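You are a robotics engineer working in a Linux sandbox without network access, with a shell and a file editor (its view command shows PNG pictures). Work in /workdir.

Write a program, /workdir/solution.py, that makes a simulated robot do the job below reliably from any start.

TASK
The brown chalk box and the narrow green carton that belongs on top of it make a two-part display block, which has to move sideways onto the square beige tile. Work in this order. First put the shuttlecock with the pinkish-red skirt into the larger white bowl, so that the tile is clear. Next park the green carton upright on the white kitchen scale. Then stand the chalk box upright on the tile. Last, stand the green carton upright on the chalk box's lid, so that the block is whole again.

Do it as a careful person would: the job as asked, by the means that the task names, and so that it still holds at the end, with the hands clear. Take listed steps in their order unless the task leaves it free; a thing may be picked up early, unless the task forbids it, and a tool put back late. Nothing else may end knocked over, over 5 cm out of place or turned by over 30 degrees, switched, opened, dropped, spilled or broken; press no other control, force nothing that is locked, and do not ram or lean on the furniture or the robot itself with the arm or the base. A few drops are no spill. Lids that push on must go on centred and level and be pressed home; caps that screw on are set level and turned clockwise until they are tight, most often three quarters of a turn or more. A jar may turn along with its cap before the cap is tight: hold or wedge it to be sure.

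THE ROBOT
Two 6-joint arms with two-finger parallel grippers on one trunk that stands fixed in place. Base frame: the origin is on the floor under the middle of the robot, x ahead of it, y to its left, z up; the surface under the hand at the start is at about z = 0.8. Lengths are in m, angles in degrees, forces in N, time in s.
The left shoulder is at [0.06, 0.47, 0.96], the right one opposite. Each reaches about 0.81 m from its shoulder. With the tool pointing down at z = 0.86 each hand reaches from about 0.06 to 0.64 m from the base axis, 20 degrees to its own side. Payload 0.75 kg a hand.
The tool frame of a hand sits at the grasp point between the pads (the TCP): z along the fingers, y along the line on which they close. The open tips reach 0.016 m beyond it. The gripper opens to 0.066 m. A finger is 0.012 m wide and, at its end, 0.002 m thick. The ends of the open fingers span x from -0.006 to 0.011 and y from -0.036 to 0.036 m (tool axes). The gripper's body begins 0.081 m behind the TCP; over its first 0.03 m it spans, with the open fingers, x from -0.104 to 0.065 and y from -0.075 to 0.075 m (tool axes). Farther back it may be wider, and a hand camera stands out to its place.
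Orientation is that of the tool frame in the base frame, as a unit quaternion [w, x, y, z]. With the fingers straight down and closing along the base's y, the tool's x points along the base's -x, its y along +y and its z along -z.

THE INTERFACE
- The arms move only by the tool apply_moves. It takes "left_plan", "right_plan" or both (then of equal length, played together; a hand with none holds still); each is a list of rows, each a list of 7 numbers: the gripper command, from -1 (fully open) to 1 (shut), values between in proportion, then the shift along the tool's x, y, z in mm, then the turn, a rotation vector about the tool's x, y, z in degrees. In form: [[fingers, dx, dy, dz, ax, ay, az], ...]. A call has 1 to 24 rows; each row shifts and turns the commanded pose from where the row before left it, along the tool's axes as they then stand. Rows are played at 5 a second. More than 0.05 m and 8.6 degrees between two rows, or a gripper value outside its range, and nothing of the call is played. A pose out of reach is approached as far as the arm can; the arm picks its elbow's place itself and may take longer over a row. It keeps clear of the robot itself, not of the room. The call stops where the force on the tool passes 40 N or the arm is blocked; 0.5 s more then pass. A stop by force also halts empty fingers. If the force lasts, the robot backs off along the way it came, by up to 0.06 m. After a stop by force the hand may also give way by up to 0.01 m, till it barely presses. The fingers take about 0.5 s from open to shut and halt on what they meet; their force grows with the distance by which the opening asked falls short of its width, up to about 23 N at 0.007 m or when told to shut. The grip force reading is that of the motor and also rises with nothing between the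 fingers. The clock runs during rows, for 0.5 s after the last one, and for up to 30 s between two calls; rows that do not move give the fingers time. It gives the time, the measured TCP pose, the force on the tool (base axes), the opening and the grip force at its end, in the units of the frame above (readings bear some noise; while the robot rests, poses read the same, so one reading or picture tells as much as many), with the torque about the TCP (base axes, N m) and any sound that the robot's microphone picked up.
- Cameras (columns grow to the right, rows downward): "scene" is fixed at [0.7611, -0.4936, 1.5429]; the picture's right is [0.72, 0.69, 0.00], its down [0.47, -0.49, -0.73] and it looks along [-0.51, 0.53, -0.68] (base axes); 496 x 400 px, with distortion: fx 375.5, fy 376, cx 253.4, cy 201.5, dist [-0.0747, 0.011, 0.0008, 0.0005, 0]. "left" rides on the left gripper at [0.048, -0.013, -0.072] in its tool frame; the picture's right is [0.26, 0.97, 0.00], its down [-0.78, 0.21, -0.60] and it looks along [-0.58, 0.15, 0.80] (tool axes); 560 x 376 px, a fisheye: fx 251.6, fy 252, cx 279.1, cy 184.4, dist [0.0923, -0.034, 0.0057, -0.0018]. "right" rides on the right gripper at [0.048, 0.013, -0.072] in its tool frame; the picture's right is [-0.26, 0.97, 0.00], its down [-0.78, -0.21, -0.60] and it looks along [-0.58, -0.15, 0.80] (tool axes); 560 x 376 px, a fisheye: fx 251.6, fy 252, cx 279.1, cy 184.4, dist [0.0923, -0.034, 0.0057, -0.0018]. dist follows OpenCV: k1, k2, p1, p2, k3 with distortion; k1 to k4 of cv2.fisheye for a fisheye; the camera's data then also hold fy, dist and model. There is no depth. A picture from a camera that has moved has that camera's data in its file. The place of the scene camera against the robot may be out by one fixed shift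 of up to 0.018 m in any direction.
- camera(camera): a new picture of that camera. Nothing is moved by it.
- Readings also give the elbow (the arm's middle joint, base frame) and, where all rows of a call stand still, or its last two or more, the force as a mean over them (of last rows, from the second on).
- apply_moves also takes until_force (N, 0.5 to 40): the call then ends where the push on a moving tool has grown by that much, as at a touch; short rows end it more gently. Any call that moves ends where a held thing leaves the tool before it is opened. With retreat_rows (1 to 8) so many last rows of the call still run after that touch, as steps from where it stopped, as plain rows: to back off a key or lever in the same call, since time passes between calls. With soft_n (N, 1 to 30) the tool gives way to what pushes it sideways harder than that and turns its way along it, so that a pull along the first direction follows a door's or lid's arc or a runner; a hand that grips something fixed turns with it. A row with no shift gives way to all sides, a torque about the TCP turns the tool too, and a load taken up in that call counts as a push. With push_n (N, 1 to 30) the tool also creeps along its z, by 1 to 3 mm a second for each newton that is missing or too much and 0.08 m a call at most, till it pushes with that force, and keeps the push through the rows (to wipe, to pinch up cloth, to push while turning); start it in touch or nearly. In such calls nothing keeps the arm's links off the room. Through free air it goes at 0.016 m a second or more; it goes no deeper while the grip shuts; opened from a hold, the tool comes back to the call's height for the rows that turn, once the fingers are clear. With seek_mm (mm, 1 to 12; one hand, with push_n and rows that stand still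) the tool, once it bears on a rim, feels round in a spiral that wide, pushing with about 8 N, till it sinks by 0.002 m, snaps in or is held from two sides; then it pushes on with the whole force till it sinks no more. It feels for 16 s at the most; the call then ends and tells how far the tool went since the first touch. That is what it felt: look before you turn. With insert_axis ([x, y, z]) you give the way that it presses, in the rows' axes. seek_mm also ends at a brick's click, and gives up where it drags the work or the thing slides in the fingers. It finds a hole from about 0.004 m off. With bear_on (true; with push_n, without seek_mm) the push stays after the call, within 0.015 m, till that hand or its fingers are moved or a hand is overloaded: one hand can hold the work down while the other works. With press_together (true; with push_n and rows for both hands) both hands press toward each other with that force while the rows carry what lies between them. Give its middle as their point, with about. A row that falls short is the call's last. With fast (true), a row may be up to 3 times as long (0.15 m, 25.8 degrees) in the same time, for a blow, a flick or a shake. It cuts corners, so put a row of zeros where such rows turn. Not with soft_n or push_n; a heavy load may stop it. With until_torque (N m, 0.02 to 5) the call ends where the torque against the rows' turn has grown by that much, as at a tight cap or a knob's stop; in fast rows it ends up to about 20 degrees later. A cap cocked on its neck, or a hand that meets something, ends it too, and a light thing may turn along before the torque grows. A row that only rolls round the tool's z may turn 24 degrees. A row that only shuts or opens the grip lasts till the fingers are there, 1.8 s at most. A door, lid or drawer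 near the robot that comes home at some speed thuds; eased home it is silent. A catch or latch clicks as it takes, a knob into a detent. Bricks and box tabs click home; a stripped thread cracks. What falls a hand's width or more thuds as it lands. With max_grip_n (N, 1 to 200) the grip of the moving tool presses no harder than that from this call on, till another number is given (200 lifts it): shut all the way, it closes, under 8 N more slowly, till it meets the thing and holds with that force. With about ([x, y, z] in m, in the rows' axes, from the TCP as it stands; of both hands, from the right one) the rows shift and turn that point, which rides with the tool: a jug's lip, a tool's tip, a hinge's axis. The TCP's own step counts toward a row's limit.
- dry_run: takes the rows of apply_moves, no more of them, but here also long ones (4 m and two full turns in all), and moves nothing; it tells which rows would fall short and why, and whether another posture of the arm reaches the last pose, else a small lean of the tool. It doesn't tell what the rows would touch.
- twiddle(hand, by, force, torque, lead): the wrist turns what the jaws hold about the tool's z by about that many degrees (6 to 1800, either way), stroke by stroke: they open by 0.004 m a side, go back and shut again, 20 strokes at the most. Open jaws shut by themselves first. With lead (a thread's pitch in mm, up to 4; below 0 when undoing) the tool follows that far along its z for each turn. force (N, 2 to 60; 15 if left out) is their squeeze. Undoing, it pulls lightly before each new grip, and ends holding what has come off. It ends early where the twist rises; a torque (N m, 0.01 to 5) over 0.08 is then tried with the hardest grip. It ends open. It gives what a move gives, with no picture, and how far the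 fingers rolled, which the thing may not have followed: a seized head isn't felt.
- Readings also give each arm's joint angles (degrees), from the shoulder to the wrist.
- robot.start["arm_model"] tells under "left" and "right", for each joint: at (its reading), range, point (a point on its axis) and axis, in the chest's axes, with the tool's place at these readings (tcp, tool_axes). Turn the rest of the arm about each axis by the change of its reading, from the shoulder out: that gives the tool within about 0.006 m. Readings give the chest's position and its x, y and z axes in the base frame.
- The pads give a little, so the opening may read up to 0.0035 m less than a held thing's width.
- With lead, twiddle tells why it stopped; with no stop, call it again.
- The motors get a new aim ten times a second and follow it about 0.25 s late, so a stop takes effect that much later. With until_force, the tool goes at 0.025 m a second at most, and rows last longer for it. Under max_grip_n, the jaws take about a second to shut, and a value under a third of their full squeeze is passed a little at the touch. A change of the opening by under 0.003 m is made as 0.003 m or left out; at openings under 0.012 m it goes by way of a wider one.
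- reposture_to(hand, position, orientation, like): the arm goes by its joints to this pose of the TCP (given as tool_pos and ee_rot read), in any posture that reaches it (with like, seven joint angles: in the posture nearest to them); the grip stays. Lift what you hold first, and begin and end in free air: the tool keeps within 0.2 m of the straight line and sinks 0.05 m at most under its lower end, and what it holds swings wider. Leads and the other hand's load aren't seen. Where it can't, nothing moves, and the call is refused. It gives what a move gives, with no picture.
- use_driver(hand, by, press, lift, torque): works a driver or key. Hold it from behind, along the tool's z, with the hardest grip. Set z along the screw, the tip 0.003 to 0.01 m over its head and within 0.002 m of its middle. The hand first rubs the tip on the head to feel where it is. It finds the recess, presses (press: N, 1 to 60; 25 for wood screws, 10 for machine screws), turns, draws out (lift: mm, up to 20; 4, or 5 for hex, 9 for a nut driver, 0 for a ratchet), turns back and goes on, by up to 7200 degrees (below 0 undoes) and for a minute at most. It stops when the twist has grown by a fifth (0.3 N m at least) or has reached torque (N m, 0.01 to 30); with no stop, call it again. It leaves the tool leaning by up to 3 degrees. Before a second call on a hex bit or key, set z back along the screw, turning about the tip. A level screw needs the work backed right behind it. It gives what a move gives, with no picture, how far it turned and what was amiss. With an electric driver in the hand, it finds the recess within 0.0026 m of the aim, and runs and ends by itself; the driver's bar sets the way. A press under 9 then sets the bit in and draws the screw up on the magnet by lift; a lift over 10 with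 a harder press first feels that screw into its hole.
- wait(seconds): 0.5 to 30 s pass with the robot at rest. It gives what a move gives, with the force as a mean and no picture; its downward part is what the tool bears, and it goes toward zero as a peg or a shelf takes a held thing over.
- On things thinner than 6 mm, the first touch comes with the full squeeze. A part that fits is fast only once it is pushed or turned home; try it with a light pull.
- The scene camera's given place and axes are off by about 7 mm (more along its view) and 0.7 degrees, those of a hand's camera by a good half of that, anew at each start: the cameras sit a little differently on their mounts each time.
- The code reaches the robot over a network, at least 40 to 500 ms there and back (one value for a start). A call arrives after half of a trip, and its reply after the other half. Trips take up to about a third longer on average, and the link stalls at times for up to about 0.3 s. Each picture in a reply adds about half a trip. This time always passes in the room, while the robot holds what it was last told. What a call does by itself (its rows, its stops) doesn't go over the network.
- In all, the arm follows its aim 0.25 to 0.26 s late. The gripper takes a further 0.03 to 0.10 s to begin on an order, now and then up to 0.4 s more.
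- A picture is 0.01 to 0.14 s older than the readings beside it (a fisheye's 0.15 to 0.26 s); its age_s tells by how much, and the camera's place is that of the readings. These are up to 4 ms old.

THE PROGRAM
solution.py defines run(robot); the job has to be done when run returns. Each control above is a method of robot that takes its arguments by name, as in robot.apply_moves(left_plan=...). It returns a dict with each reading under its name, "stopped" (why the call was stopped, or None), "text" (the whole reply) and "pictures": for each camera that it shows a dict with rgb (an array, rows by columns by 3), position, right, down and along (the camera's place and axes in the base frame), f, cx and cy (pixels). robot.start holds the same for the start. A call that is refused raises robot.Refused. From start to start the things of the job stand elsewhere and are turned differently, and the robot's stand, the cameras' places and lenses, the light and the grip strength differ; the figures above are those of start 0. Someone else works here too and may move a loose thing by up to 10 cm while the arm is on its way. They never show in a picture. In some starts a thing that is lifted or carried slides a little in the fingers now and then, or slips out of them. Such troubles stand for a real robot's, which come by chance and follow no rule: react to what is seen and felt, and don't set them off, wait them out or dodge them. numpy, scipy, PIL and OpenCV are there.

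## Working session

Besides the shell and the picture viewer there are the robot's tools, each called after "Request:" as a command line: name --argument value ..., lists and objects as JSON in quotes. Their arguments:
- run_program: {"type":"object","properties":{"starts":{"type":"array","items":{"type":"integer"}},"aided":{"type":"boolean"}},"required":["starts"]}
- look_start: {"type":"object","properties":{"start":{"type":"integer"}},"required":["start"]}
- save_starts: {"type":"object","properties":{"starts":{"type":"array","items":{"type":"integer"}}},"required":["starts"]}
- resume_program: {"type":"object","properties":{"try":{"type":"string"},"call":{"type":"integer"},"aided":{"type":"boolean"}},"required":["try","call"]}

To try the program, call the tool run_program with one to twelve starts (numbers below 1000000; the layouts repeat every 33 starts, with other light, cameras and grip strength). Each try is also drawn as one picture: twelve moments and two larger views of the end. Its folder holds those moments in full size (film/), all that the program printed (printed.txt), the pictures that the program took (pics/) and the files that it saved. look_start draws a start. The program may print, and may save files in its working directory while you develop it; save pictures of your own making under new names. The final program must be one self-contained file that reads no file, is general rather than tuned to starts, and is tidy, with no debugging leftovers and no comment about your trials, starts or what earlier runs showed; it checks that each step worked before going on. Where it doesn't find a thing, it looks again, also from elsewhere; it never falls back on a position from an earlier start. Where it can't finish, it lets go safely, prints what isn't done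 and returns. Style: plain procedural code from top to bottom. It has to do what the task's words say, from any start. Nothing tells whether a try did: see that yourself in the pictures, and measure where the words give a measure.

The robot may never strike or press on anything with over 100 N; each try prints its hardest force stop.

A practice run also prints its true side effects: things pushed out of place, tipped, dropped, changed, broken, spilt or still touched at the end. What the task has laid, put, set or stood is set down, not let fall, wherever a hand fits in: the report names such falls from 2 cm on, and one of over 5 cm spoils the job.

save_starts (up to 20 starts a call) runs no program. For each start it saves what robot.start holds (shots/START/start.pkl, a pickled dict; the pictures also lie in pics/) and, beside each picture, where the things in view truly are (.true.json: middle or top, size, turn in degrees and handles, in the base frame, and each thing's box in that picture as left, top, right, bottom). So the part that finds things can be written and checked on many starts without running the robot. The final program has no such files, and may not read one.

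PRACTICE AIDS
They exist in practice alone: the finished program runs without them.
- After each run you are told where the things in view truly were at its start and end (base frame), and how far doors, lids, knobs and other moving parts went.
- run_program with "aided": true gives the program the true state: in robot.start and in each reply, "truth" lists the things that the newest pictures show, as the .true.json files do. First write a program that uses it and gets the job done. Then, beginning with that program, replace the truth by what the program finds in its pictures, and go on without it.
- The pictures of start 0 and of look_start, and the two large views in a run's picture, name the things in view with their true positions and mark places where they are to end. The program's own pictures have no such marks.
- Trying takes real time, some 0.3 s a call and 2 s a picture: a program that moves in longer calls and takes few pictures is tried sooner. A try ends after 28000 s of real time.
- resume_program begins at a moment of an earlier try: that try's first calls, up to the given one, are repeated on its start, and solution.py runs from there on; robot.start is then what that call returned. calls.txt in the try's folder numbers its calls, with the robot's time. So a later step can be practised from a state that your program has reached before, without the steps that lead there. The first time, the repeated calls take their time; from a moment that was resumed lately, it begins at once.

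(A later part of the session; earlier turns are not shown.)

Request:
run_program --starts '[275,276,277,278,279,280,281,282,283,284,285,286]'

```text
start 275: the program ran to its end; ended at 243 s after 179 calls; force stops 0; side effects: none; picture: runs/040_start275/film.png
truly, at the start (base frame, m): pink shuttlecock middle [0.311, -0.062, 0.831], turned -84.0 degrees; mixing bowl middle [0.41, -0.302, 0.834], turned -35.0 degrees; gel carton middle [0.482, 0.19, 0.986], turned -155.0 degrees; kitchen scale pan top [0.368, 0.35, 0.818], turned -90.0 degrees; chalk box middle [0.482, 0.19, 0.858], turned -155.0 degrees; swatch tile middle [0.35, -0.03, 0.806], turned -90.0 degrees; chalk box lid middle [0.482, 0.19, 0.918], turned to -0.0 degrees (shut 0.0, open 170.0); gel carton lid middle [0.482, 0.19, 1.055], turned to -0.0 degrees (shut 0.0, open 170.0); kitchen scale tare button middle [0.264, 0.295, 0.819], slid to -0.0 (shut 0.0, open 0.002); kitchen scale middle [0.35, 0.35, 0.809], turned -90.0 degrees
truly, at the end (base frame, m): pink shuttlecock middle [0.418, -0.299, 0.838], turned 150.0 degrees; mixing bowl middle [0.411, -0.302, 0.834], turned -34.0 degrees; gel carton middle [0.358, -0.042, 0.998], turned -149.0 degrees; kitchen scale pan top [0.368, 0.35, 0.818], turned -90.0 degrees; chalk box middle [0.352, -0.04, 0.87], turned 121.0 degrees; swatch tile middle [0.35, -0.03, 0.806], turned -90.0 degrees; chalk box lid middle [0.353, -0.039, 0.93], turned to -0.0 degrees (shut 0.0, open 170.0); gel carton lid middle [0.358, -0.041, 1.067], turned to -0.0 degrees (shut 0.0, open 170.0); kitchen scale tare button middle [0.264, 0.295, 0.819], slid to -0.0 (shut 0.0, open 0.002); lid middle [0.305, -0.57, 0.848], turned -90.0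 degrees; kitchen scale middle [0.35, 0.35, 0.809], turned -90.0 degrees; aloe gel jar middle [0.305, -0.57, 0.825], turned -90.0 degrees; blue shuttlecock middle [0.655, -0.368, 0.821], turned 25.0 degrees
truly, parts that move: chalk box lid turns from 0 (shut) to 170 (open) degrees: -0 at the start, -0 to -0 on the way, -0 at the end; gel carton lid turns from 0 (shut) to 170 (open) degrees: -0 at the start, -0 to -0 on the way, -0 at the end; kitchen scale tare button slides from 0 (shut) to 2 (open) mm: -0 at the start, -0 to -0 on the way, -0 at the end; after sun lotion pump bottle pump slides from 0 (shut) to 13 (open) mm: -0 at the start, -0 to -0 on the way, -0 at the end
Done.

start 276: the program ran to its end; ended at 246 s after 182 calls; force stops 0; side effects: none; picture: runs/040_start276/film.png
truly, at the start (base frame, m): pink shuttlecock middle [0.361, -0.062, 0.831], turned -84.0 degrees; mixing bowl middle [0.446, -0.275, 0.834], turned 19.0 degrees; gel carton middle [0.497, 0.162, 0.986], turned -120.0 degrees; kitchen scale pan top [0.418, 0.35, 0.818], turned -90.0 degrees; chalk box middle [0.497, 0.162, 0.858], turned -120.0 degrees; swatch tile middle [0.4, -0.03, 0.806], turned -90.0 degrees; chalk box lid middle [0.497, 0.162, 0.918], turned to -0.0 degrees (shut 0.0, open 170.0); gel carton lid middle [0.497, 0.162, 1.055], turned to -0.0 degrees (shut 0.0, open 170.0); kitchen scale tare button middle [0.314, 0.295, 0.819], slid to -0.0 (shut 0.0, open 0.002); kitchen scale middle [0.4, 0.35, 0.809], turned -90.0 degrees
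truly, at the end (base frame, m): pink shuttlecock middle [0.448, -0.273, 0.838], turned -139.0 degrees; mixing bowl middle [0.446, -0.275, 0.834], turned 19.0 degrees; gel carton middle [0.406, -0.039, 0.998], turned -155.0 degrees; kitchen scale pan top [0.418, 0.35, 0.818], turned -90.0 degrees; chalk box middle [0.405, -0.037, 0.87], turned -62.0 degrees; swatch tile middle [0.4, -0.031, 0.806], turned -90.0 degrees; chalk box lid middle [0.404, -0.037, 0.93], turned to -0.0 degrees (shut 0.0, open 170.0); gel carton lid middle [0.406, -0.038, 1.067], turned to -0.0 degrees (shut 0.0, open 170.0); kitchen scale tare button middle [0.314, 0.295, 0.819], slid to -0.0 (shut 0.0, open 0.002); kitchen scale middle [0.4, 0.35, 0.809], turned -90.0 degrees; lid middle [0.355, -0.57, 0.848], turned -90.0 degrees; blue shuttlecock middle [0.705, -0.368, 0.821], turned 25.0 degrees; aloe gel jar middle [0.355, -0.57, 0.825], turned -90.0 degrees
truly, parts that move: chalk box lid turns from 0 (shut) to 170 (open) degrees: -0 at the start, -0 to -0 on the way, -0 at the end; gel carton lid turns from 0 (shut) to 170 (open) degrees: -0 at the start, -0 to -0 on the way, -0 at the end; kitchen scale tare button slides from 0 (shut) to 2 (open) mm: -0 at the start, -0 to -0 on the way, -0 at the end
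Done.

start 277: the program ran to its end; ended at 217 s after 173 calls; force stops 0; side effects: none; picture: runs/040_start277/film.png
truly, at the start (base frame, m): pink shuttlecock middle [0.311, -0.062, 0.831], turned -84.0 degrees; mixing bowl middle [0.442, -0.239, 0.834], turned 43.0 degrees; gel carton middle [0.394, 0.158, 0.986], turned 92.0 degrees; kitchen scale pan top [0.368, 0.35, 0.818], turned -90.0 degrees; chalk box middle [0.394, 0.158, 0.858], turned 92.0 degrees; swatch tile middle [0.35, -0.03, 0.806], turned -90.0 degrees; chalk box lid middle [0.395, 0.158, 0.918], turned to -0.0 degrees (shut 0.0, open 170.0); gel carton lid middle [0.395, 0.158, 1.055], turned to -0.0 degrees (shut 0.0, open 170.0); kitchen scale tare button middle [0.264, 0.295, 0.819], slid to -0.0 (shut 0.0, open 0.002); kitchen scale middle [0.35, 0.35, 0.809], turned -90.0 degrees
truly, at the end (base frame, m): pink shuttlecock middle [0.444, -0.236, 0.838], turned -111.0 degrees; mixing bowl middle [0.442, -0.239, 0.834], turned 43.0 degrees; gel carton middle [0.35, -0.04, 0.998], turned 112.0 degrees; kitchen scale pan top [0.368, 0.35, 0.818], turned -90.0 degrees; chalk box middle [0.353, -0.04, 0.87], turned 118.0 degrees; swatch tile middle [0.35, -0.03, 0.806], turned -90.0 degrees; chalk box lid middle [0.354, -0.04, 0.93], turned to -0.0 degrees (shut 0.0, open 170.0); gel carton lid middle [0.35, -0.04, 1.067], turned to -0.0 degrees (shut 0.0, open 170.0); kitchen scale tare button middle [0.264, 0.295, 0.819], slid to -0.0 (shut 0.0, open 0.002); kitchen scale middle [0.35, 0.35, 0.809], turned -90.0 degrees; lid middle [0.305, -0.57, 0.848], turned -90.0 degrees; blue shuttlecock middle [0.654, -0.368, 0.821], turned 25.0 degrees; aloe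 gel jar middle [0.305, -0.57, 0.825], turned -90.0 degrees
truly, parts that move: chalk box lid turns from 0 (shut) to 170 (open) degrees: -0 at the start, -0 to -0 on the way, -0 at the end; gel carton lid turns from 0 (shut) to 170 (open) degrees: -0 at the start, -0 to -0 on the way, -0 at the end; kitchen scale tare button slides from 0 (shut) to 2 (open) mm: -0 at the start, -0 to -0 on the way, -0 at the end
Done.

start 278: the program ran to its end; ended at 251 s after 166 calls; force stops 0; side effects: none; picture: runs/040_start278/film.png
truly, at the start (base frame, m): pink shuttlecock middle [0.311, -0.012, 0.831], turned -84.0 degrees; mixing bowl middle [0.478, -0.194, 0.834], turned -40.0 degrees; gel carton middle [0.368, 0.235, 0.986], turned 41.0 degrees; kitchen scale pan top [0.368, 0.4, 0.818], turned -90.0 degrees; chalk box middle [0.368, 0.235, 0.858], turned 41.0 degrees; swatch tile middle [0.35, 0.02, 0.806], turned -90.0 degrees; chalk box lid middle [0.368, 0.235, 0.918], turned to -0.0 degrees (shut 0.0, open 170.0); gel carton lid middle [0.368, 0.235, 1.055], turned to -0.0 degrees (shut 0.0, open 170.0); kitchen scale middle [0.35, 0.4, 0.809], turned -90.0 degrees; lid middle [0.305, -0.52, 0.848], turned -90.0 degrees; kitchen scale tare button middle [0.264, 0.345, 0.819], slid to -0.0 (shut 0.0, open 0.002); aloe gel jar middle [0.305, -0.52, 0.825], turned -90.0 degrees; water mist bottle trigger middle [0.48, -0.719, 0.98], turned to -0.0 degrees (shut 0.0, open 20.0); makeup brush middle [0.32, -0.68, 0.816], turned -70.0 degrees; water mist bottle middle [0.48, -0.75, 0.912], turned -90.0 degrees
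truly, at the end (base frame, m): pink shuttlecock middle [0.483, -0.192, 0.838], turned -98.0 degrees; mixing bowl middle [0.478, -0.194, 0.834], turned -40.0 degrees; gel carton middle [0.361, 0.015, 0.998], turned 36.0 degrees; kitchen scale pan top [0.368, 0.4, 0.818], turned -90.0 degrees; chalk box middle [0.356, 0.012, 0.87], turned -56.0 degrees; swatch tile middle [0.35, 0.02, 0.806], turned -90.0 degrees; chalk box lid middle [0.356, 0.011, 0.93], turned to -0.0 degrees (shut 0.0, open 170.0); gel carton lid middle [0.361, 0.015, 1.067], turned to -0.0 degrees (shut 0.0, open 170.0); kitchen scale tare button middle [0.264, 0.345, 0.819], slid to -0.0 (shut 0.0, open 0.002); lid middle [0.305, -0.52, 0.848], turned -90.0 degrees; blue shuttlecock middle [0.655, -0.318, 0.821], turned 25.0 degrees; aloe gel jar middle [0.305, -0.52, 0.825], turned -90.0 degrees; kitchen scale middle [0.35, 0.4, 0.809], turned -90.0 degrees
truly, parts that move: chalk box lid turns from 0 (shut) to 170 (open) degrees: -0 at the start, -0 to -0 on the way, -0 at the end; gel carton lid turns from 0 (shut) to 170 (open) degrees: -0 at the start, -0 to -0 on the way, -0 at the end; kitchen scale tare button slides from 0 (shut) to 2 (open) mm: -0 at the start, -0 to -0 on the way, -0 at the end; water mist bottle trigger turns from 0 (shut) to 20 (open) degrees: -0 at the start, -0 to -0 on the way, -0 at the end; gel carton tuck flap turns from 0 (shut) to 80 (open) degrees: 0.1 at the start, 0.1 to 1.1 on the way, 1.1 at the end
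Done.

start 279: the program ran to its end; ended at 318 s after 254 calls; force stops 0; side effects: none; picture: runs/040_start279/film.png
truly, at the start (base frame, m): pink shuttlecock middle [0.311, -0.112, 0.831], turned -84.0 degrees; mixing bowl middle [0.331, -0.343, 0.834], turned -171.0 degrees; gel carton middle [0.374, 0.059, 0.986], turned 152.0 degrees; kitchen scale pan top [0.368, 0.3, 0.818], turned -90.0 degrees; chalk box middle [0.374, 0.059, 0.858], turned 152.0 degrees; swatch tile middle [0.35, -0.08, 0.806], turned -90.0 degrees; chalk box lid middle [0.374, 0.059, 0.918], turned to -0.0 degrees (shut 0.0, open 170.0); gel carton lid middle [0.374, 0.059, 1.055], turned to -0.0 degrees (shut 0.0, open 170.0); kitchen scale tare button middle [0.264, 0.245, 0.819], slid to -0.0 (shut 0.0, open 0.002); kitchen scale middle [0.35, 0.3, 0.809], turned -90.0 degrees
truly, at the end (base frame, m): pink shuttlecock middle [0.334, -0.342, 0.838], turned -110.0 degrees; mixing bowl middle [0.331, -0.343, 0.834], turned -171.0 degrees; gel carton middle [0.358, -0.092, 0.998], turned 26.0 degrees; kitchen scale pan top [0.368, 0.3, 0.818], turned -90.0 degrees; chalk box middle [0.353, -0.087, 0.87], turned 117.0 degrees; swatch tile middle [0.35, -0.081, 0.806], turned -90.0 degrees; chalk box lid middle [0.353, -0.086, 0.93], turned to -0.0 degrees (shut 0.0, open 170.0); gel carton lid middle [0.358, -0.092, 1.067], turned to -0.0 degrees (shut 0.0, open 170.0); kitchen scale tare button middle [0.264, 0.245, 0.819], slid to -0.0 (shut 0.0, open 0.002); kitchen scale middle [0.35, 0.3, 0.809], turned -90.0 degrees; lid middle [0.305, -0.62, 0.848], turned -90.0 degrees; aloe gel jar middle [0.305, -0.62, 0.825], turned -90.0 degrees; blue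 shuttlecock middle [0.654, -0.418, 0.821], turned 25.0 degrees
truly, parts that move: chalk box lid turns from 0 (shut) to 170 (open) degrees: -0 at the start, -0 to 1.2 on the way, -0 at the end; gel carton lid turns from 0 (shut) to 170 (open) degrees: -0 at the start, -0 to -0 on the way, -0 at the end; kitchen scale tare button slides from 0 (shut) to 2 (open) mm: -0 at the start, -0 to -0 on the way, -0 at the end; after sun lotion pump bottle pump slides from 0 (shut) to 13 (open) mm: -0 at the start, -0 to -0 on the way, -0 at the end; gel carton tuck flap turns from 0 (shut) to 80 (open) degrees: 0.1 at the start, 0.1 to 1.1 on the way, 1.1 at the end
park carton on scale: the carton does not stand on the scale
stand box on tile: stopped in row 1 (left hand): the held thing left the tool; the commanded pose is now the measured one
Done.

start 280: the program ran to its end; ended at 247 s after 175 calls; force stops 0; side effects: none; picture: runs/040_start280/film.png
truly, at the start (base frame, m): pink shuttlecock middle [0.261, -0.062, 0.831], turned -84.0 degrees; mixing bowl middle [0.336, -0.266, 0.834], turned 66.0 degrees; gel carton middle [0.316, 0.103, 0.986], turned -8.0 degrees; kitchen scale pan top [0.318, 0.35, 0.818], turned -90.0 degrees; chalk box middle [0.316, 0.103, 0.858], turned -8.0 degrees; swatch tile middle [0.3, -0.03, 0.806], turned -90.0 degrees; chalk box lid middle [0.316, 0.103, 0.918], turned to -0.0 degrees (shut 0.0, open 170.0); gel carton lid middle [0.316, 0.102, 1.055], turned to -0.0 degrees (shut 0.0, open 170.0); kitchen scale tare button middle [0.214, 0.295, 0.819], slid to -0.0 (shut 0.0, open 0.002); kitchen scale middle [0.3, 0.35, 0.809], turned -90.0 degrees
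truly, at the end (base frame, m): pink shuttlecock middle [0.339, -0.268, 0.838], turned -109.0 degrees; mixing bowl middle [0.336, -0.266, 0.834], turned 66.0 degrees; gel carton middle [0.302, -0.032, 0.998], turned 23.0 degrees; kitchen scale pan top [0.318, 0.35, 0.818], turned -90.0 degrees; chalk box middle [0.301, -0.035, 0.87], turned -66.0 degrees; swatch tile middle [0.3, -0.03, 0.806], turned -90.0 degrees; chalk box lid middle [0.301, -0.035, 0.93], turned to -0.0 degrees (shut 0.0, open 170.0); gel carton lid middle [0.302, -0.033, 1.067], turned to -0.0 degrees (shut 0.0, open 170.0); kitchen scale tare button middle [0.214, 0.295, 0.819], slid to -0.0 (shut 0.0, open 0.002); kitchen scale middle [0.3, 0.35, 0.809], turned -90.0 degrees; lid middle [0.255, -0.57, 0.848], turned -90.0 degrees; aloe gel jar middle [0.255, -0.57, 0.825], turned -90.0 degrees; blue shuttlecock middle [0.605, -0.368, 0.821], turned 25.0 degrees
truly, parts that move: chalk box lid turns from 0 (shut) to 170 (open) degrees: -0 at the start, -0 to -0 on the way, -0 at the end; gel carton lid turns from 0 (shut) to 170 (open) degrees: -0 at the start, -0 to -0 on the way, -0 at the end; kitchen scale tare button slides from 0 (shut) to 2 (open) mm: -0 at the start, -0 to -0 on the way, -0 at the end; after sun lotion pump bottle pump slides from 0 (shut) to 13 (open) mm: -0 at the start, -0 to -0 on the way, -0 at the end
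Done.

start 281: the program ran to its end; ended at 220 s after 175 calls; force stops 0; side effects: none; picture: runs/040_start281/film.png
truly, at the start (base frame, m): pink shuttlecock middle [0.261, -0.062, 0.831], turned -84.0 degrees; mixing bowl middle [0.29, -0.239, 0.834], turned 20.0 degrees; gel carton middle [0.323, 0.094, 0.986], turned -180.0 degrees; kitchen scale pan top [0.318, 0.35, 0.818], turned -90.0 degrees; chalk box middle [0.323, 0.094, 0.858], turned -180.0 degrees; swatch tile middle [0.3, -0.03, 0.806], turned -90.0 degrees; chalk box lid middle [0.323, 0.095, 0.918], turned to -0.0 degrees (shut 0.0, open 170.0); gel carton lid middle [0.323, 0.095, 1.055], turned to -0.0 degrees (shut 0.0, open 170.0); kitchen scale tare button middle [0.214, 0.295, 0.819], slid to -0.0 (shut 0.0, open 0.002); kitchen scale middle [0.3, 0.35, 0.809], turned -90.0 degrees
truly, at the end (base frame, m): pink shuttlecock middle [0.293, -0.236, 0.838], turned -125.0 degrees; mixing bowl middle [0.29, -0.239, 0.834], turned 20.0 degrees; gel carton middle [0.301, -0.039, 0.998], turned -154.0 degrees; kitchen scale pan top [0.318, 0.35, 0.818], turned -90.0 degrees; chalk box middle [0.301, -0.036, 0.87], turned 116.0 degrees; swatch tile middle [0.3, -0.03, 0.806], turned -90.0 degrees; chalk box lid middle [0.301, -0.036, 0.93], turned to -0.0 degrees (shut 0.0, open 170.0); gel carton lid middle [0.3, -0.038, 1.067], turned to -0.0 degrees (shut 0.0, open 170.0); kitchen scale tare button middle [0.214, 0.295, 0.819], slid to -0.0 (shut 0.0, open 0.002); kitchen scale middle [0.3, 0.35, 0.809], turned -90.0 degrees; lid middle [0.255, -0.57, 0.848], turned -90.0 degrees; aloe gel jar middle [0.255, -0.57, 0.825], turned -90.0 degrees; blue shuttlecock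 middle [0.605, -0.368, 0.821], turned 25.0 degrees
truly, parts that move: chalk box lid turns from 0 (shut) to 170 (open) degrees: -0 at the start, -0 to -0 on the way, -0 at the end; gel carton lid turns from 0 (shut) to 170 (open) degrees: -0 at the start, -0 to -0 on the way, -0 at the end; kitchen scale tare button slides from 0 (shut) to 2 (open) mm: -0 at the start, -0 to -0 on the way, -0 at the end; after sun lotion pump bottle pump slides from 0 (shut) to 13 (open) mm: -0 at the start, -0 to -0 on the way, -0 at the end
Done.

start 282: the program ran to its end; ended at 295 s after 171 calls; force stops 0; side effects: none; picture: runs/040_start282/film.png
truly, at the start (base frame, m): pink shuttlecock middle [0.261, -0.062, 0.831], turned -84.0 degrees; mixing bowl middle [0.287, -0.319, 0.834], turned -153.0 degrees; gel carton middle [0.36, 0.143, 0.986], turned -137.0 degrees; kitchen scale pan top [0.318, 0.35, 0.818], turned -90.0 degrees; chalk box middle [0.36, 0.143, 0.858], turned -137.0 degrees; swatch tile middle [0.3, -0.03, 0.806], turned -90.0 degrees; chalk box lid middle [0.36, 0.143, 0.918], turned to -0.0 degrees (shut 0.0, open 170.0); gel carton lid middle [0.36, 0.143, 1.055], turned to -0.0 degrees (shut 0.0, open 170.0); kitchen scale tare button middle [0.214, 0.295, 0.819], slid to -0.0 (shut 0.0, open 0.002); kitchen scale middle [0.3, 0.35, 0.809], turned -90.0 degrees
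truly, at the end (base frame, m): pink shuttlecock middle [0.289, -0.315, 0.838], turned -97.0 degrees; mixing bowl middle [0.287, -0.319, 0.834], turned -153.0 degrees; gel carton middle [0.304, -0.041, 0.998], turned -156.0 degrees; kitchen scale pan top [0.318, 0.35, 0.818], turned -90.0 degrees; chalk box middle [0.3, -0.039, 0.87], turned -66.0 degrees; swatch tile middle [0.3, -0.031, 0.806], turned -90.0 degrees; chalk box lid middle [0.299, -0.039, 0.93], turned to -0.0 degrees (shut 0.0, open 170.0); gel carton lid middle [0.304, -0.041, 1.067], turned to -0.0 degrees (shut 0.0, open 170.0); kitchen scale tare button middle [0.214, 0.295, 0.819], slid to -0.0 (shut 0.0, open 0.002); kitchen scale middle [0.3, 0.35, 0.809], turned -90.0 degrees; lid middle [0.255, -0.57, 0.848], turned -90.0 degrees; aloe gel jar middle [0.255, -0.57, 0.825], turned -90.0 degrees; blue shuttlecock middle [0.604, -0.368, 0.821], turned 25.0 degrees
truly, parts that move: chalk box lid turns from 0 (shut) to 170 (open) degrees: -0 at the start, -0 to -0 on the way, -0 at the end; gel carton lid turns from 0 (shut) to 170 (open) degrees: -0 at the start, -0 to -0 on the way, -0 at the end; kitchen scale tare button slides from 0 (shut) to 2 (open) mm: -0 at the start, -0 to -0 on the way, -0 at the end
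Done.

start 283: the program ran to its end; ended at 268 s after 194 calls; force stops 0; side effects: none; picture: runs/040_start283/film.png
truly, at the start (base frame, m): pink shuttlecock middle [0.261, -0.062, 0.831], turned -84.0 degrees; mixing bowl middle [0.332, -0.216, 0.834], turned -75.0 degrees; gel carton middle [0.386, 0.136, 0.986], turned -35.0 degrees; kitchen scale pan top [0.318, 0.35, 0.818], turned -90.0 degrees; chalk box middle [0.386, 0.136, 0.858], turned -35.0 degrees; swatch tile middle [0.3, -0.03, 0.806], turned -90.0 degrees; chalk box lid middle [0.386, 0.136, 0.918], turned to -0.0 degrees (shut 0.0, open 170.0); gel carton lid middle [0.386, 0.136, 1.055], turned to -0.0 degrees (shut 0.0, open 170.0); kitchen scale tare button middle [0.214, 0.295, 0.819], slid to -0.0 (shut 0.0, open 0.002); lid middle [0.255, -0.57, 0.848], turned -90.0 degrees; kitchen scale middle [0.3, 0.35, 0.809], turned -90.0 degrees; aloe gel jar middle [0.255, -0.57, 0.825], turned -90.0 degrees; water mist bottle trigger middle [0.43, -0.769, 0.98], turned to -0.0 degrees (shut 0.0, open 20.0); makeup brush middle [0.27, -0.73, 0.816], turned -70.0 degrees
truly, at the end (base frame, m): pink shuttlecock middle [0.337, -0.212, 0.838], turned -89.0 degrees; mixing bowl middle [0.332, -0.216, 0.834], turned -75.0 degrees; gel carton middle [0.308, -0.024, 0.998], turned -71.0 degrees; kitchen scale pan top [0.318, 0.35, 0.818], turned -90.0 degrees; chalk box middle [0.308, -0.026, 0.87], turned -72.0 degrees; swatch tile middle [0.3, -0.031, 0.806], turned -90.0 degrees; chalk box lid middle [0.307, -0.026, 0.93], turned to -0.0 degrees (shut 0.0, open 170.0); gel carton lid middle [0.308, -0.024, 1.067], turned to -0.0 degrees (shut 0.0, open 170.0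); kitchen scale tare button middle [0.214, 0.295, 0.819], slid to -0.0 (shut 0.0, open 0.002); lid middle [0.255, -0.57, 0.848], turned -90.0 degrees; kitchen scale middle [0.3, 0.35, 0.809], turned -90.0 degrees; aloe gel jar middle [0.255, -0.57, 0.825], turned -90.0 degrees; blue shuttlecock middle [0.605, -0.368, 0.821], turned 25.0 degrees
truly, parts that move: chalk box lid turns from 0 (shut) to 170 (open) degrees: -0 at the start, -0 to 7.9 on the way, -0 at the end; gel carton lid turns from 0 (shut) to 170 (open) degrees: -0 at the start, -0 to -0 on the way, -0 at the end; kitchen scale tare button slides from 0 (shut) to 2 (open) mm: -0 at the start, -0 to -0 on the way, -0 at the end; water mist bottle trigger turns from 0 (shut) to 20 (open) degrees: -0 at the start, -0 to -0 on the way, -0 at the end; chalk box tuck flap turns from 0 (shut) to 80 (open) degrees: -3.8 at the start, -3.8 to 1.7 on the way, -2.4 at the end
stand box on tile: stopped in row 7 (left hand): the held thing left the tool; the commanded pose is now the measured one
Done.

start 284: the program ran to its end; ended at 238 s after 182 calls; force stops 0; side effects: none; picture: runs/040_start284/film.png
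truly, at the start (base frame, m): pink shuttlecock middle [0.311, -0.112, 0.831], turned -84.0 degrees; mixing bowl middle [0.321, -0.285, 0.834], turned -12.0 degrees; gel carton middle [0.386, 0.147, 0.986], turned 177.0 degrees; kitchen scale pan top [0.368, 0.3, 0.818], turned -90.0 degrees; chalk box middle [0.386, 0.147, 0.858], turned 177.0 degrees; swatch tile middle [0.35, -0.08, 0.806], turned -90.0 degrees; chalk box lid middle [0.386, 0.147, 0.918], turned to -0.0 degrees (shut 0.0, open 170.0); gel carton lid middle [0.386, 0.147, 1.055], turned to -0.0 degrees (shut 0.0, open 170.0); kitchen scale tare button middle [0.264, 0.245, 0.819], slid to -0.0 (shut 0.0, open 0.002); kitchen scale middle [0.35, 0.3, 0.809], turned -90.0 degrees
truly, at the end (base frame, m): pink shuttlecock middle [0.324, -0.281, 0.838], turned -112.0 degrees; mixing bowl middle [0.321, -0.285, 0.834], turned -12.0 degrees; gel carton middle [0.351, -0.093, 0.998], turned 114.0 degrees; kitchen scale pan top [0.368, 0.3, 0.818], turned -90.0 degrees; chalk box middle [0.35, -0.089, 0.87], turned 117.0 degrees; swatch tile middle [0.35, -0.08, 0.806], turned -90.0 degrees; chalk box lid middle [0.351, -0.089, 0.93], turned to -0.0 degrees (shut 0.0, open 170.0); gel carton lid middle [0.352, -0.093, 1.067], turned to -0.0 degrees (shut 0.0, open 170.0); kitchen scale tare button middle [0.264, 0.245, 0.819], slid to -0.0 (shut 0.0, open 0.002); kitchen scale middle [0.35, 0.3, 0.809], turned -90.0 degrees; lid middle [0.305, -0.62, 0.848], turned -90.0 degrees; aloe gel jar middle [0.305, -0.62, 0.825], turned -90.0 degrees; blue shuttlecock middle [0.654, -0.418, 0.821], turned 25.0 degrees
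truly, parts that move: chalk box lid turns from 0 (shut) to 170 (open) degrees: -0 at the start, -0 to -0 on the way, -0 at the end; gel carton lid turns from 0 (shut) to 170 (open) degrees: -0 at the start, -0 to -0 on the way, -0 at the end; kitchen scale tare button slides from 0 (shut) to 2 (open) mm: -0 at the start, -0 to -0 on the way, -0 at the end; after sun lotion pump bottle pump slides from 0 (shut) to 13 (open) mm: -0 at the start, -0 to -0 on the way, -0 at the end
Done.

start 285: the program ran to its end; ended at 273 s after 169 calls; force stops 0; side effects: none; picture: runs/040_start285/film.png
truly, at the start (base frame, m): pink shuttlecock middle [0.311, -0.012, 0.831], turned -84.0 degrees; mixing bowl middle [0.451, -0.234, 0.834], turned 102.0 degrees; gel carton middle [0.365, 0.264, 0.986], turned -2.0 degrees; kitchen scale pan top [0.368, 0.4, 0.818], turned -90.0 degrees; chalk box middle [0.365, 0.264, 0.858], turned -2.0 degrees; swatch tile middle [0.35, 0.02, 0.806], turned -90.0 degrees; chalk box lid middle [0.365, 0.263, 0.918], turned to -0.0 degrees (shut 0.0, open 170.0); gel carton lid middle [0.365, 0.263, 1.055], turned to -0.0 degrees (shut 0.0, open 170.0); kitchen scale tare button middle [0.264, 0.345, 0.819], slid to -0.0 (shut 0.0, open 0.002); lid middle [0.305, -0.52, 0.848], turned -90.0 degrees; kitchen scale middle [0.35, 0.4, 0.809], turned -90.0 degrees; aloe gel jar middle [0.305, -0.52, 0.825], turned -90.0 degrees; water mist bottle trigger middle [0.48, -0.719, 0.98], turned to -0.0 degrees (shut 0.0, open 20.0); makeup brush middle [0.32, -0.68, 0.816], turned -70.0 degrees; water mist bottle middle [0.48, -0.75, 0.912], turned -90.0 degrees
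truly, at the end (base frame, m): pink shuttlecock middle [0.454, -0.233, 0.838], turned -105.0 degrees; mixing bowl middle [0.451, -0.234, 0.834], turned 102.0 degrees; gel carton middle [0.352, 0.009, 0.998], turned -57.0 degrees; kitchen scale pan top [0.368, 0.4, 0.818], turned -90.0 degrees; chalk box middle [0.352, 0.011, 0.87], turned -56.0 degrees; swatch tile middle [0.35, 0.02, 0.806], turned -90.0 degrees; chalk box lid middle [0.352, 0.011, 0.93], turned to -0.0 degrees (shut 0.0, open 170.0); gel carton lid middle [0.352, 0.008, 1.067], turned to -0.0 degrees (shut 0.0, open 170.0); lid middle [0.305, -0.52, 0.848], turned -90.0 degrees; kitchen scale tare button middle [0.264, 0.345, 0.819], slid to -0.0 (shut 0.0, open 0.002); blue shuttlecock middle [0.655, -0.318, 0.821], turned 25.0 degrees; aloe gel jar middle [0.305, -0.52, 0.825], turned -90.0 degrees; kitchen scale middle [0.35, 0.4, 0.809], turned -90.0 degrees
truly, parts that move: chalk box lid turns from 0 (shut) to 170 (open) degrees: -0 at the start, -0 to -0 on the way, -0 at the end; gel carton lid turns from 0 (shut) to 170 (open) degrees: -0 at the start, -0 to -0 on the way, -0 at the end; kitchen scale tare button slides from 0 (shut) to 2 (open) mm: -0 at the start, -0 to -0 on the way, -0 at the end; water mist bottle trigger turns from 0 (shut) to 20 (open) degrees: -0 at the start, -0 to -0 on the way, -0 at the end
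Done.

start 286: the program ran to its end; ended at 266 s after 169 calls; force stops 0; side effects: none; picture: runs/040_start286/film.png
truly, at the start (base frame, m): pink shuttlecock middle [0.361, -0.012, 0.831], turned -84.0 degrees; mixing bowl middle [0.478, -0.196, 0.834], turned 69.0 degrees; gel carton middle [0.356, 0.244, 0.986], turned 179.0 degrees; kitchen scale pan top [0.418, 0.4, 0.818], turned -90.0 degrees; chalk box middle [0.356, 0.244, 0.858], turned 179.0 degrees; swatch tile middle [0.4, 0.02, 0.806], turned -90.0 degrees; chalk box lid middle [0.356, 0.245, 0.918], turned to -0.0 degrees (shut 0.0, open 170.0); gel carton lid middle [0.356, 0.245, 1.055], turned to -0.0 degrees (shut 0.0, open 170.0); kitchen scale tare button middle [0.314, 0.345, 0.819], slid to -0.0 (shut 0.0, open 0.002); lid middle [0.355, -0.52, 0.848], turned -90.0 degrees; kitchen scale middle [0.4, 0.4, 0.809], turned -90.0 degrees; aloe gel jar middle [0.355, -0.52, 0.825], turned -90.0 degrees; makeup brush middle [0.37, -0.68, 0.816], turned -70.0 degrees
truly, at the end (base frame, m): pink shuttlecock middle [0.481, -0.197, 0.838], turned -113.0 degrees; mixing bowl middle [0.477, -0.196, 0.834], turned 69.0 degrees; gel carton middle [0.4, 0.012, 0.998], turned 122.0 degrees; kitchen scale pan top [0.418, 0.4, 0.818], turned -90.0 degrees; chalk box middle [0.401, 0.016, 0.87], turned 124.0 degrees; swatch tile middle [0.4, 0.02, 0.806], turned -90.0 degrees; chalk box lid middle [0.401, 0.016, 0.93], turned to -0.0 degrees (shut 0.0, open 170.0); gel carton lid middle [0.401, 0.013, 1.067], turned to -0.0 degrees (shut 0.0, open 170.0); kitchen scale tare button middle [0.314, 0.345, 0.819], slid to -0.0 (shut 0.0, open 0.002); blue shuttlecock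 middle [0.705, -0.318, 0.821], turned 25.0 degrees; lid middle [0.355, -0.52, 0.848], turned -90.0 degrees; kitchen scale middle [0.4, 0.4, 0.809], turned -90.0 degrees; aloe gel jar middle [0.355, -0.52, 0.825], turned -90.0 degrees
truly, parts that move: chalk box lid turns from 0 (shut) to 170 (open) degrees: -0 at the start, -0 to -0 on the way, -0 at the end; gel carton lid turns from 0 (shut) to 170 (open) degrees: -0 at the start, -0 to -0 on the way, -0 at the end; kitchen scale tare button slides from 0 (shut) to 2 (open) mm: -0 at the start, -0 to -0 on the way, -0 at the end; after sun lotion pump bottle pump slides from 0 (shut) to 13 (open) mm: -0 at the start, -0 to -0 on the way, -0 at the end
Done.
```

```bash
cd /workdir && md5sum solution.py final_040.py && cat mont.py && python3 mont.py 040 && ls runs/040_start279 && cat runs/040_start279/printed.txt && ls runs/040_start279/pics | head -100 && cut -c1-170 runs/040_start279/calls.txt | sed -n 30,170p
```

```text
f4cf159c5de4f2b2ebdd32795bf2024c  solution.py
f4cf159c5de4f2b2ebdd32795bf2024c  final_040.py
import sys,glob,os
from PIL import Image, ImageDraw
# one row per try: film moments 3,5,7,9,11
dirs=sorted(glob.glob(f'runs/{sys.argv[1]}_*'))
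W,H=200,200
idx=[3,6,8,11]
im=Image.new('RGB',(W*len(idx)*2,H*((len(dirs)+1)//2)))
for k,d in enumerate(dirs):
    fs=sorted(glob.glob(d+'/film/*.png'))
    for j,i in enumerate(idx):
        p=Image.open(fs[i]).convert('RGB').crop((230,60,530,360)).resize((W,H),Image.LANCZOS)
        ImageDraw.Draw(p).text((3,3),d.split('start')[1]+' '+os.path.basename(fs[i])[3:-4],fill=(255,255,0))
        im.paste(p,(W*(j+len(idx)*(k%2)),H*(k//2)))
im.save(f'mont_{sys.argv[1]}.png')
calls.txt
film
film.png
pics
printed.txt
solution.py
park carton on scale: the carton does not stand on the scale
stand box on tile: stopped in row 1 (left hand): the held thing left the tool; the commanded pose is now the measured one
Done.
000_left.json
000_left.png
000_right.json
000_right.png
000_scene.json
000_scene.png
003_right.json
003_right.png
004_right.json
004_right.png
007_right.json
007_right.png
009_right.json
009_right.png
022_right.json
022_right.png
024_right.json
024_right.png
032_right.json
032_right.png
033_left.json
033_left.png
034_left.json
034_left.png
037_left.json
037_left.png
039_left.json
039_left.png
041_left.json
041_left.png
061_left.json
061_left.png
063_left.json
063_left.png
066_left.json
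066_left.png
088_left.json
088_left.png
095_left.json
095_left.png
097_left.json
097_left.png
099_left.json
099_left.png
120_left.json
120_left.png
122_left.json
122_left.png
151_left.json
151_left.png
155_right.json
155_right.png
157_left.json
157_left.png
159_left.json
159_left.png
161_left.json
161_left.png
164_left.json
164_left.png
166_left.json
166_left.png
187_right.json
187_right.png
189_left.json
189_left.png
192_left.json
192_left.png
194_left.json
194_left.png
196_left.json
196_left.png
198_left.json
198_left.png
213_right.json
213_right.png
216_right.json
216_right.png
241_right.json
241_right.png
243_right.json
243_right.png
245_left.json
245_left.png
247_left.json
247_left.png
249_left.json
249_left.png
267_right.json
267_right.png
269_right.json
269_right.png
290_right.json
290_right.png
30 44.8 s camera
31 46.9 s apply_moves
32 46.9 s camera
33 48.7 s apply_moves
34 48.8 s camera
35 50.7 s apply_moves
36 51.7 s apply_moves
37 52.6 s apply_moves
38 53.4 s apply_moves
39 54.2 s apply_moves
40 55.0 s apply_moves
41 56.0 s apply_moves
42 57.0 s apply_moves
43 58.0 s apply_moves
44 58.9 s apply_moves
45 61.3 s apply_moves
46 63.2 s apply_moves
47 64.4 s apply_moves
48 69.0 s apply_moves
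49 70.7 s apply_moves
50 70.8 s camera
51 73.7 s apply_moves
52 73.8 s camera
53 75.7 s apply_moves
54 75.8 s camera
55 77.4 s apply_moves
56 78.2 s apply_moves
57 79.0 s apply_moves
58 79.8 s apply_moves
59 80.6 s apply_moves
60 81.3 s apply_moves
61 82.1 s apply_moves
62 82.9 s apply_moves
63 83.7 s apply_moves
64 84.5 s apply_moves
65 85.3 s apply_moves
66 86.0 s apply_moves
67 86.8 s apply_moves
68 87.6 s apply_moves
69 88.4 s apply_moves
70 89.8 s apply_moves
71 92.4 s apply_moves
72 93.5 s apply_moves
73 93.6 s camera
74 96.5 s apply_moves
75 97.7 s apply_moves
76 99.5 s apply_moves
77 103.5 s apply_moves
78 103.6 s camera
79 105.5 s apply_moves
80 105.6 s camera
81 107.3 s apply_moves
82 107.4 s camera
83 109.4 s apply_moves
84 110.4 s apply_moves
85 111.3 s apply_moves
86 112.3 s apply_moves
87 113.3 s apply_moves
88 114.3 s apply_moves
89 115.3 s apply_moves
90 116.3 s apply_moves
91 117.3 s apply_moves
92 118.2 s apply_moves
93 120.5 s apply_moves
94 121.9 s apply_moves
95 122.9 s apply_moves
96 125.3 s apply_moves
97 129.3 s apply_moves
98 131.0 s apply_moves
99 131.1 s camera
100 133.9 s apply_moves
101 134.0 s camera
102 135.5 s apply_moves
103 136.3 s apply_moves
104 137.1 s apply_moves
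105 137.9 s apply_moves
106 138.7 s apply_moves
107 139.4 s apply_moves
108 140.2 s apply_moves
109 141.0 s apply_moves
110 141.8 s apply_moves
111 142.6 s apply_moves
112 143.3 s apply_moves
113 144.1 s apply_moves
114 144.9 s apply_moves
115 145.7 s apply_moves
116 146.5 s apply_moves
117 147.3 s apply_moves
118 148.1 s apply_moves
119 148.8 s apply_moves
120 149.6 s apply_moves
121 150.4 s apply_moves
122 151.2 s apply_moves
123 152.0 s apply_moves
124 153.3 s apply_moves
125 155.9 s apply_moves
126 157.1 s apply_moves
127 157.2 s camera
128 159.5 s apply_moves
129 162.6 s apply_moves
130 162.7 s camera
131 166.6 s apply_moves
132 166.7 s camera
133 168.9 s apply_moves
134 169.0 s camera
135 170.6 s apply_moves
136 170.7 s camera
137 172.5 s apply_moves
138 172.6 s camera
139 174.3 s apply_moves
140 174.4 s camera
141 176.0 s apply_moves
142 177.0 s apply_moves
143 178.0 s apply_moves
144 179.0 s apply_moves
145 179.9 s apply_moves
146 180.9 s apply_moves
147 181.9 s apply_moves
148 182.9 s apply_moves
149 184.3 s apply_moves
150 185.7 s apply_moves
151 186.9 s apply_moves
152 188.1 s apply_moves
153 189.5 s apply_moves
154 191.1 s apply_moves
155 193.8 s apply_moves
156 194.8 s apply_moves
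157 197.0 s apply_moves
158 198.2 s apply_moves
159 198.3 s camera
160 200.8 s apply_moves
161 200.9 s camera
162 205.7 s apply_moves
163 205.8 s camera
164 208.0 s apply_moves
165 208.1 s camera
166 209.8 s apply_moves
167 209.9 s camera
168 211.7 s apply_moves
169 211.8 s camera
170 213.3 s apply_moves
```

View /workdir/runs/040_start279/film.png

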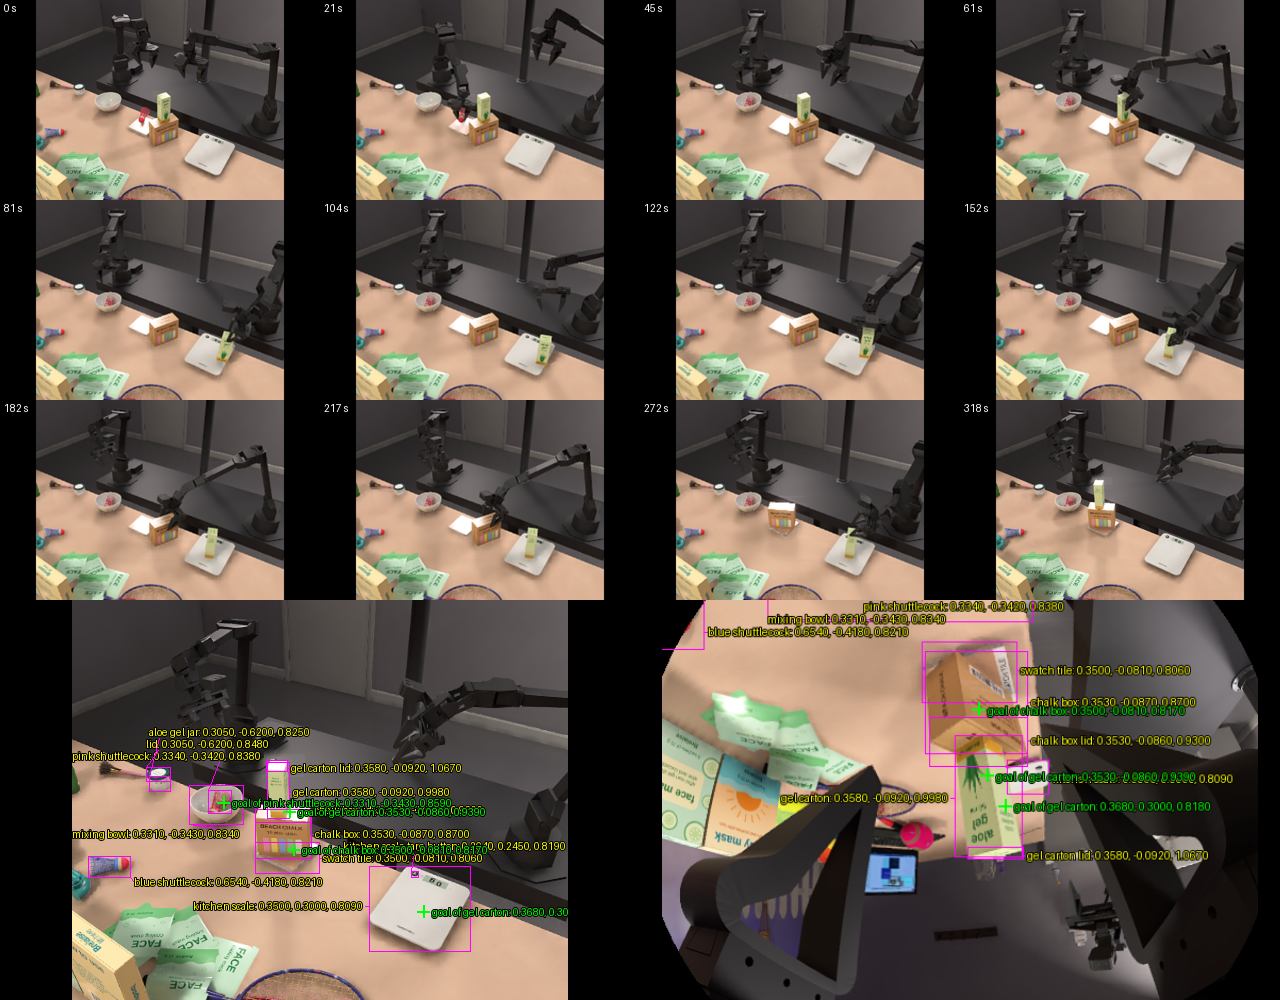

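View /workdir/runs/040_start283/film.png

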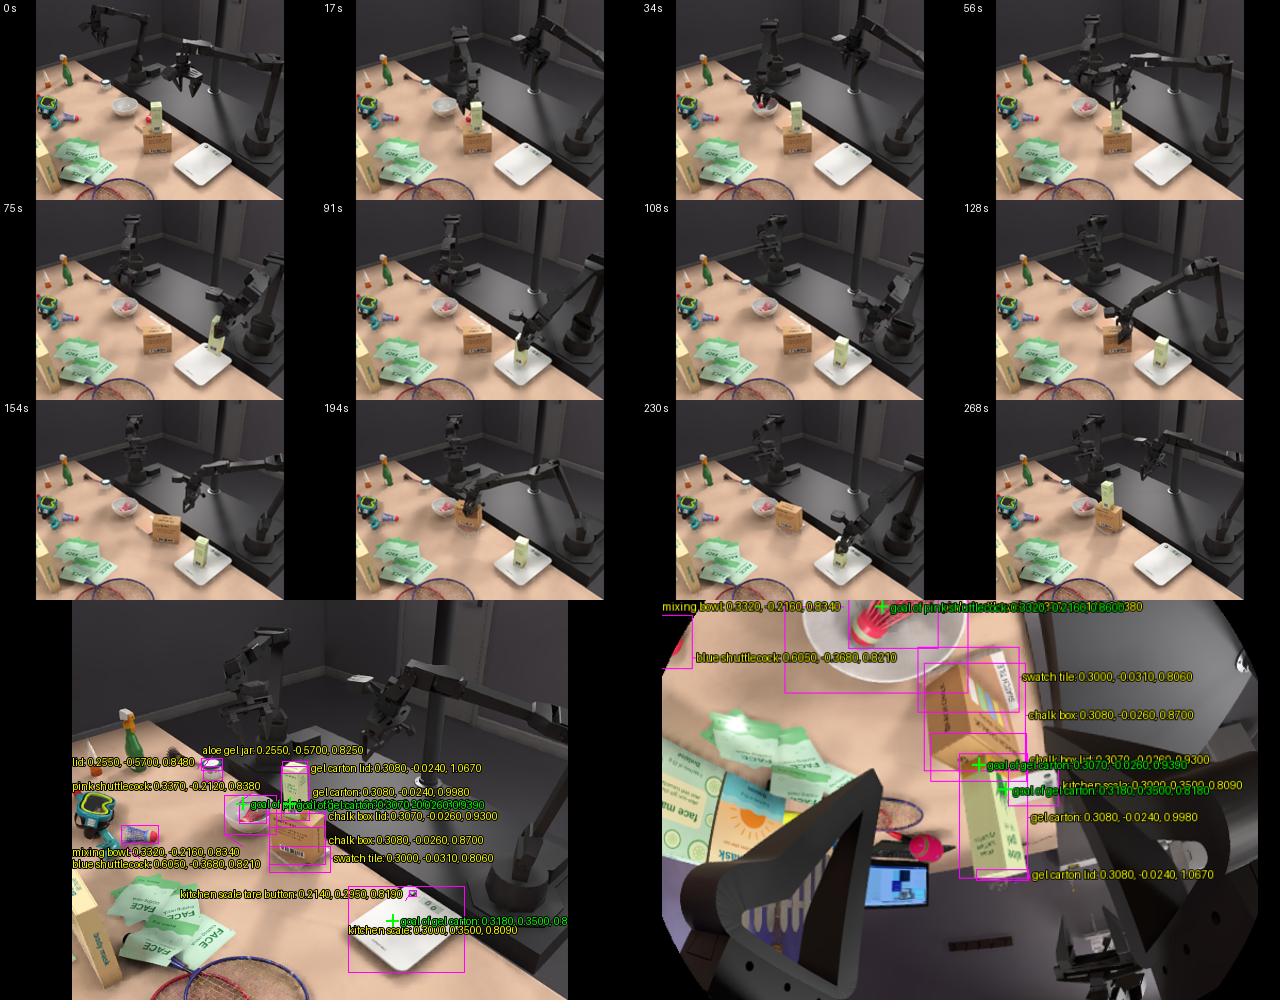

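```bash
cd /workdir && python3 - <<'E'
from PIL import Image, ImageDraw
d='runs/040_start279/pics/'
ns=['033_left','061_left','063_left','066_left','088_left','120_left']
im=Image.new('RGB',(560*3,376*2))
for i,n in enumerate(ns):
    p=Image.open(d+n+'.png').convert('RGB'); ImageDraw.Draw(p).text((5,5),n,fill=(255,255,0)); im.paste(p,(560*(i%3),376*(i//3)))
im.save('m279.png')
E
cat t274.py; cat runs/040_start279/pics/061_left.json
```

```text
from tvar import *
import json
from PIL import Image
L=load('038_start274'); e=L[16]; b,_=base(e['T'],'tile'); bowl=L[6]['pose']
off=(np.array(e['picture']['position'])-e['tcp'])@e['tool']
def pic(n):
    p=json.load(open(f'runs/037_start274/pics/{n}_right.json')); p['rgb']=np.array(Image.open(f'runs/037_start274/pics/{n}_right.png').convert('RGB'))
    tool=C.picture_axes(p)@e['mount'][0].T
    return C.make_view(p,np.array(p['position'])-tool@off,tool,e['gap'],e['mount'],e['table'])
rng=np.random.default_rng(0)
for name in ('now','f2.5'):
    m=VARS[name]
    for k in range(6):
        lean=C.turn(np.radians([*rng.normal(0,0.4*(k>0),2),0]))@e['lean']; g=dict(e['guess'],rough=True,p=e['guess']['p']+[*rng.normal(0,0.003*(k>0),2),0])
        v=C.without(pic('098'),lean,'bowl',bowl); p=m.search(m.aspect(v,'tile'),lean,2.0,g,0.12)
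        print(name,((p['p']-b)*1e3).round(),rv(p['lean'])[:2],'e%.2f m%.2f'%(p['edges'],p['match']))
{"position": [0.3982, 0.4942, 1.0513], "right": [0.8525, 0.5163, -0.0811], "down": [0.2993, -0.3551, 0.8856], "along": [0.4284, -0.7793, -0.4574], "f": 251.6, "cx": 279.1, "cy": 184.4, "fy": 252.0, "dist": [0.0923, -0.034, 0.0057, -0.0018], "model": "fisheye", "age_s": 0.242}
```

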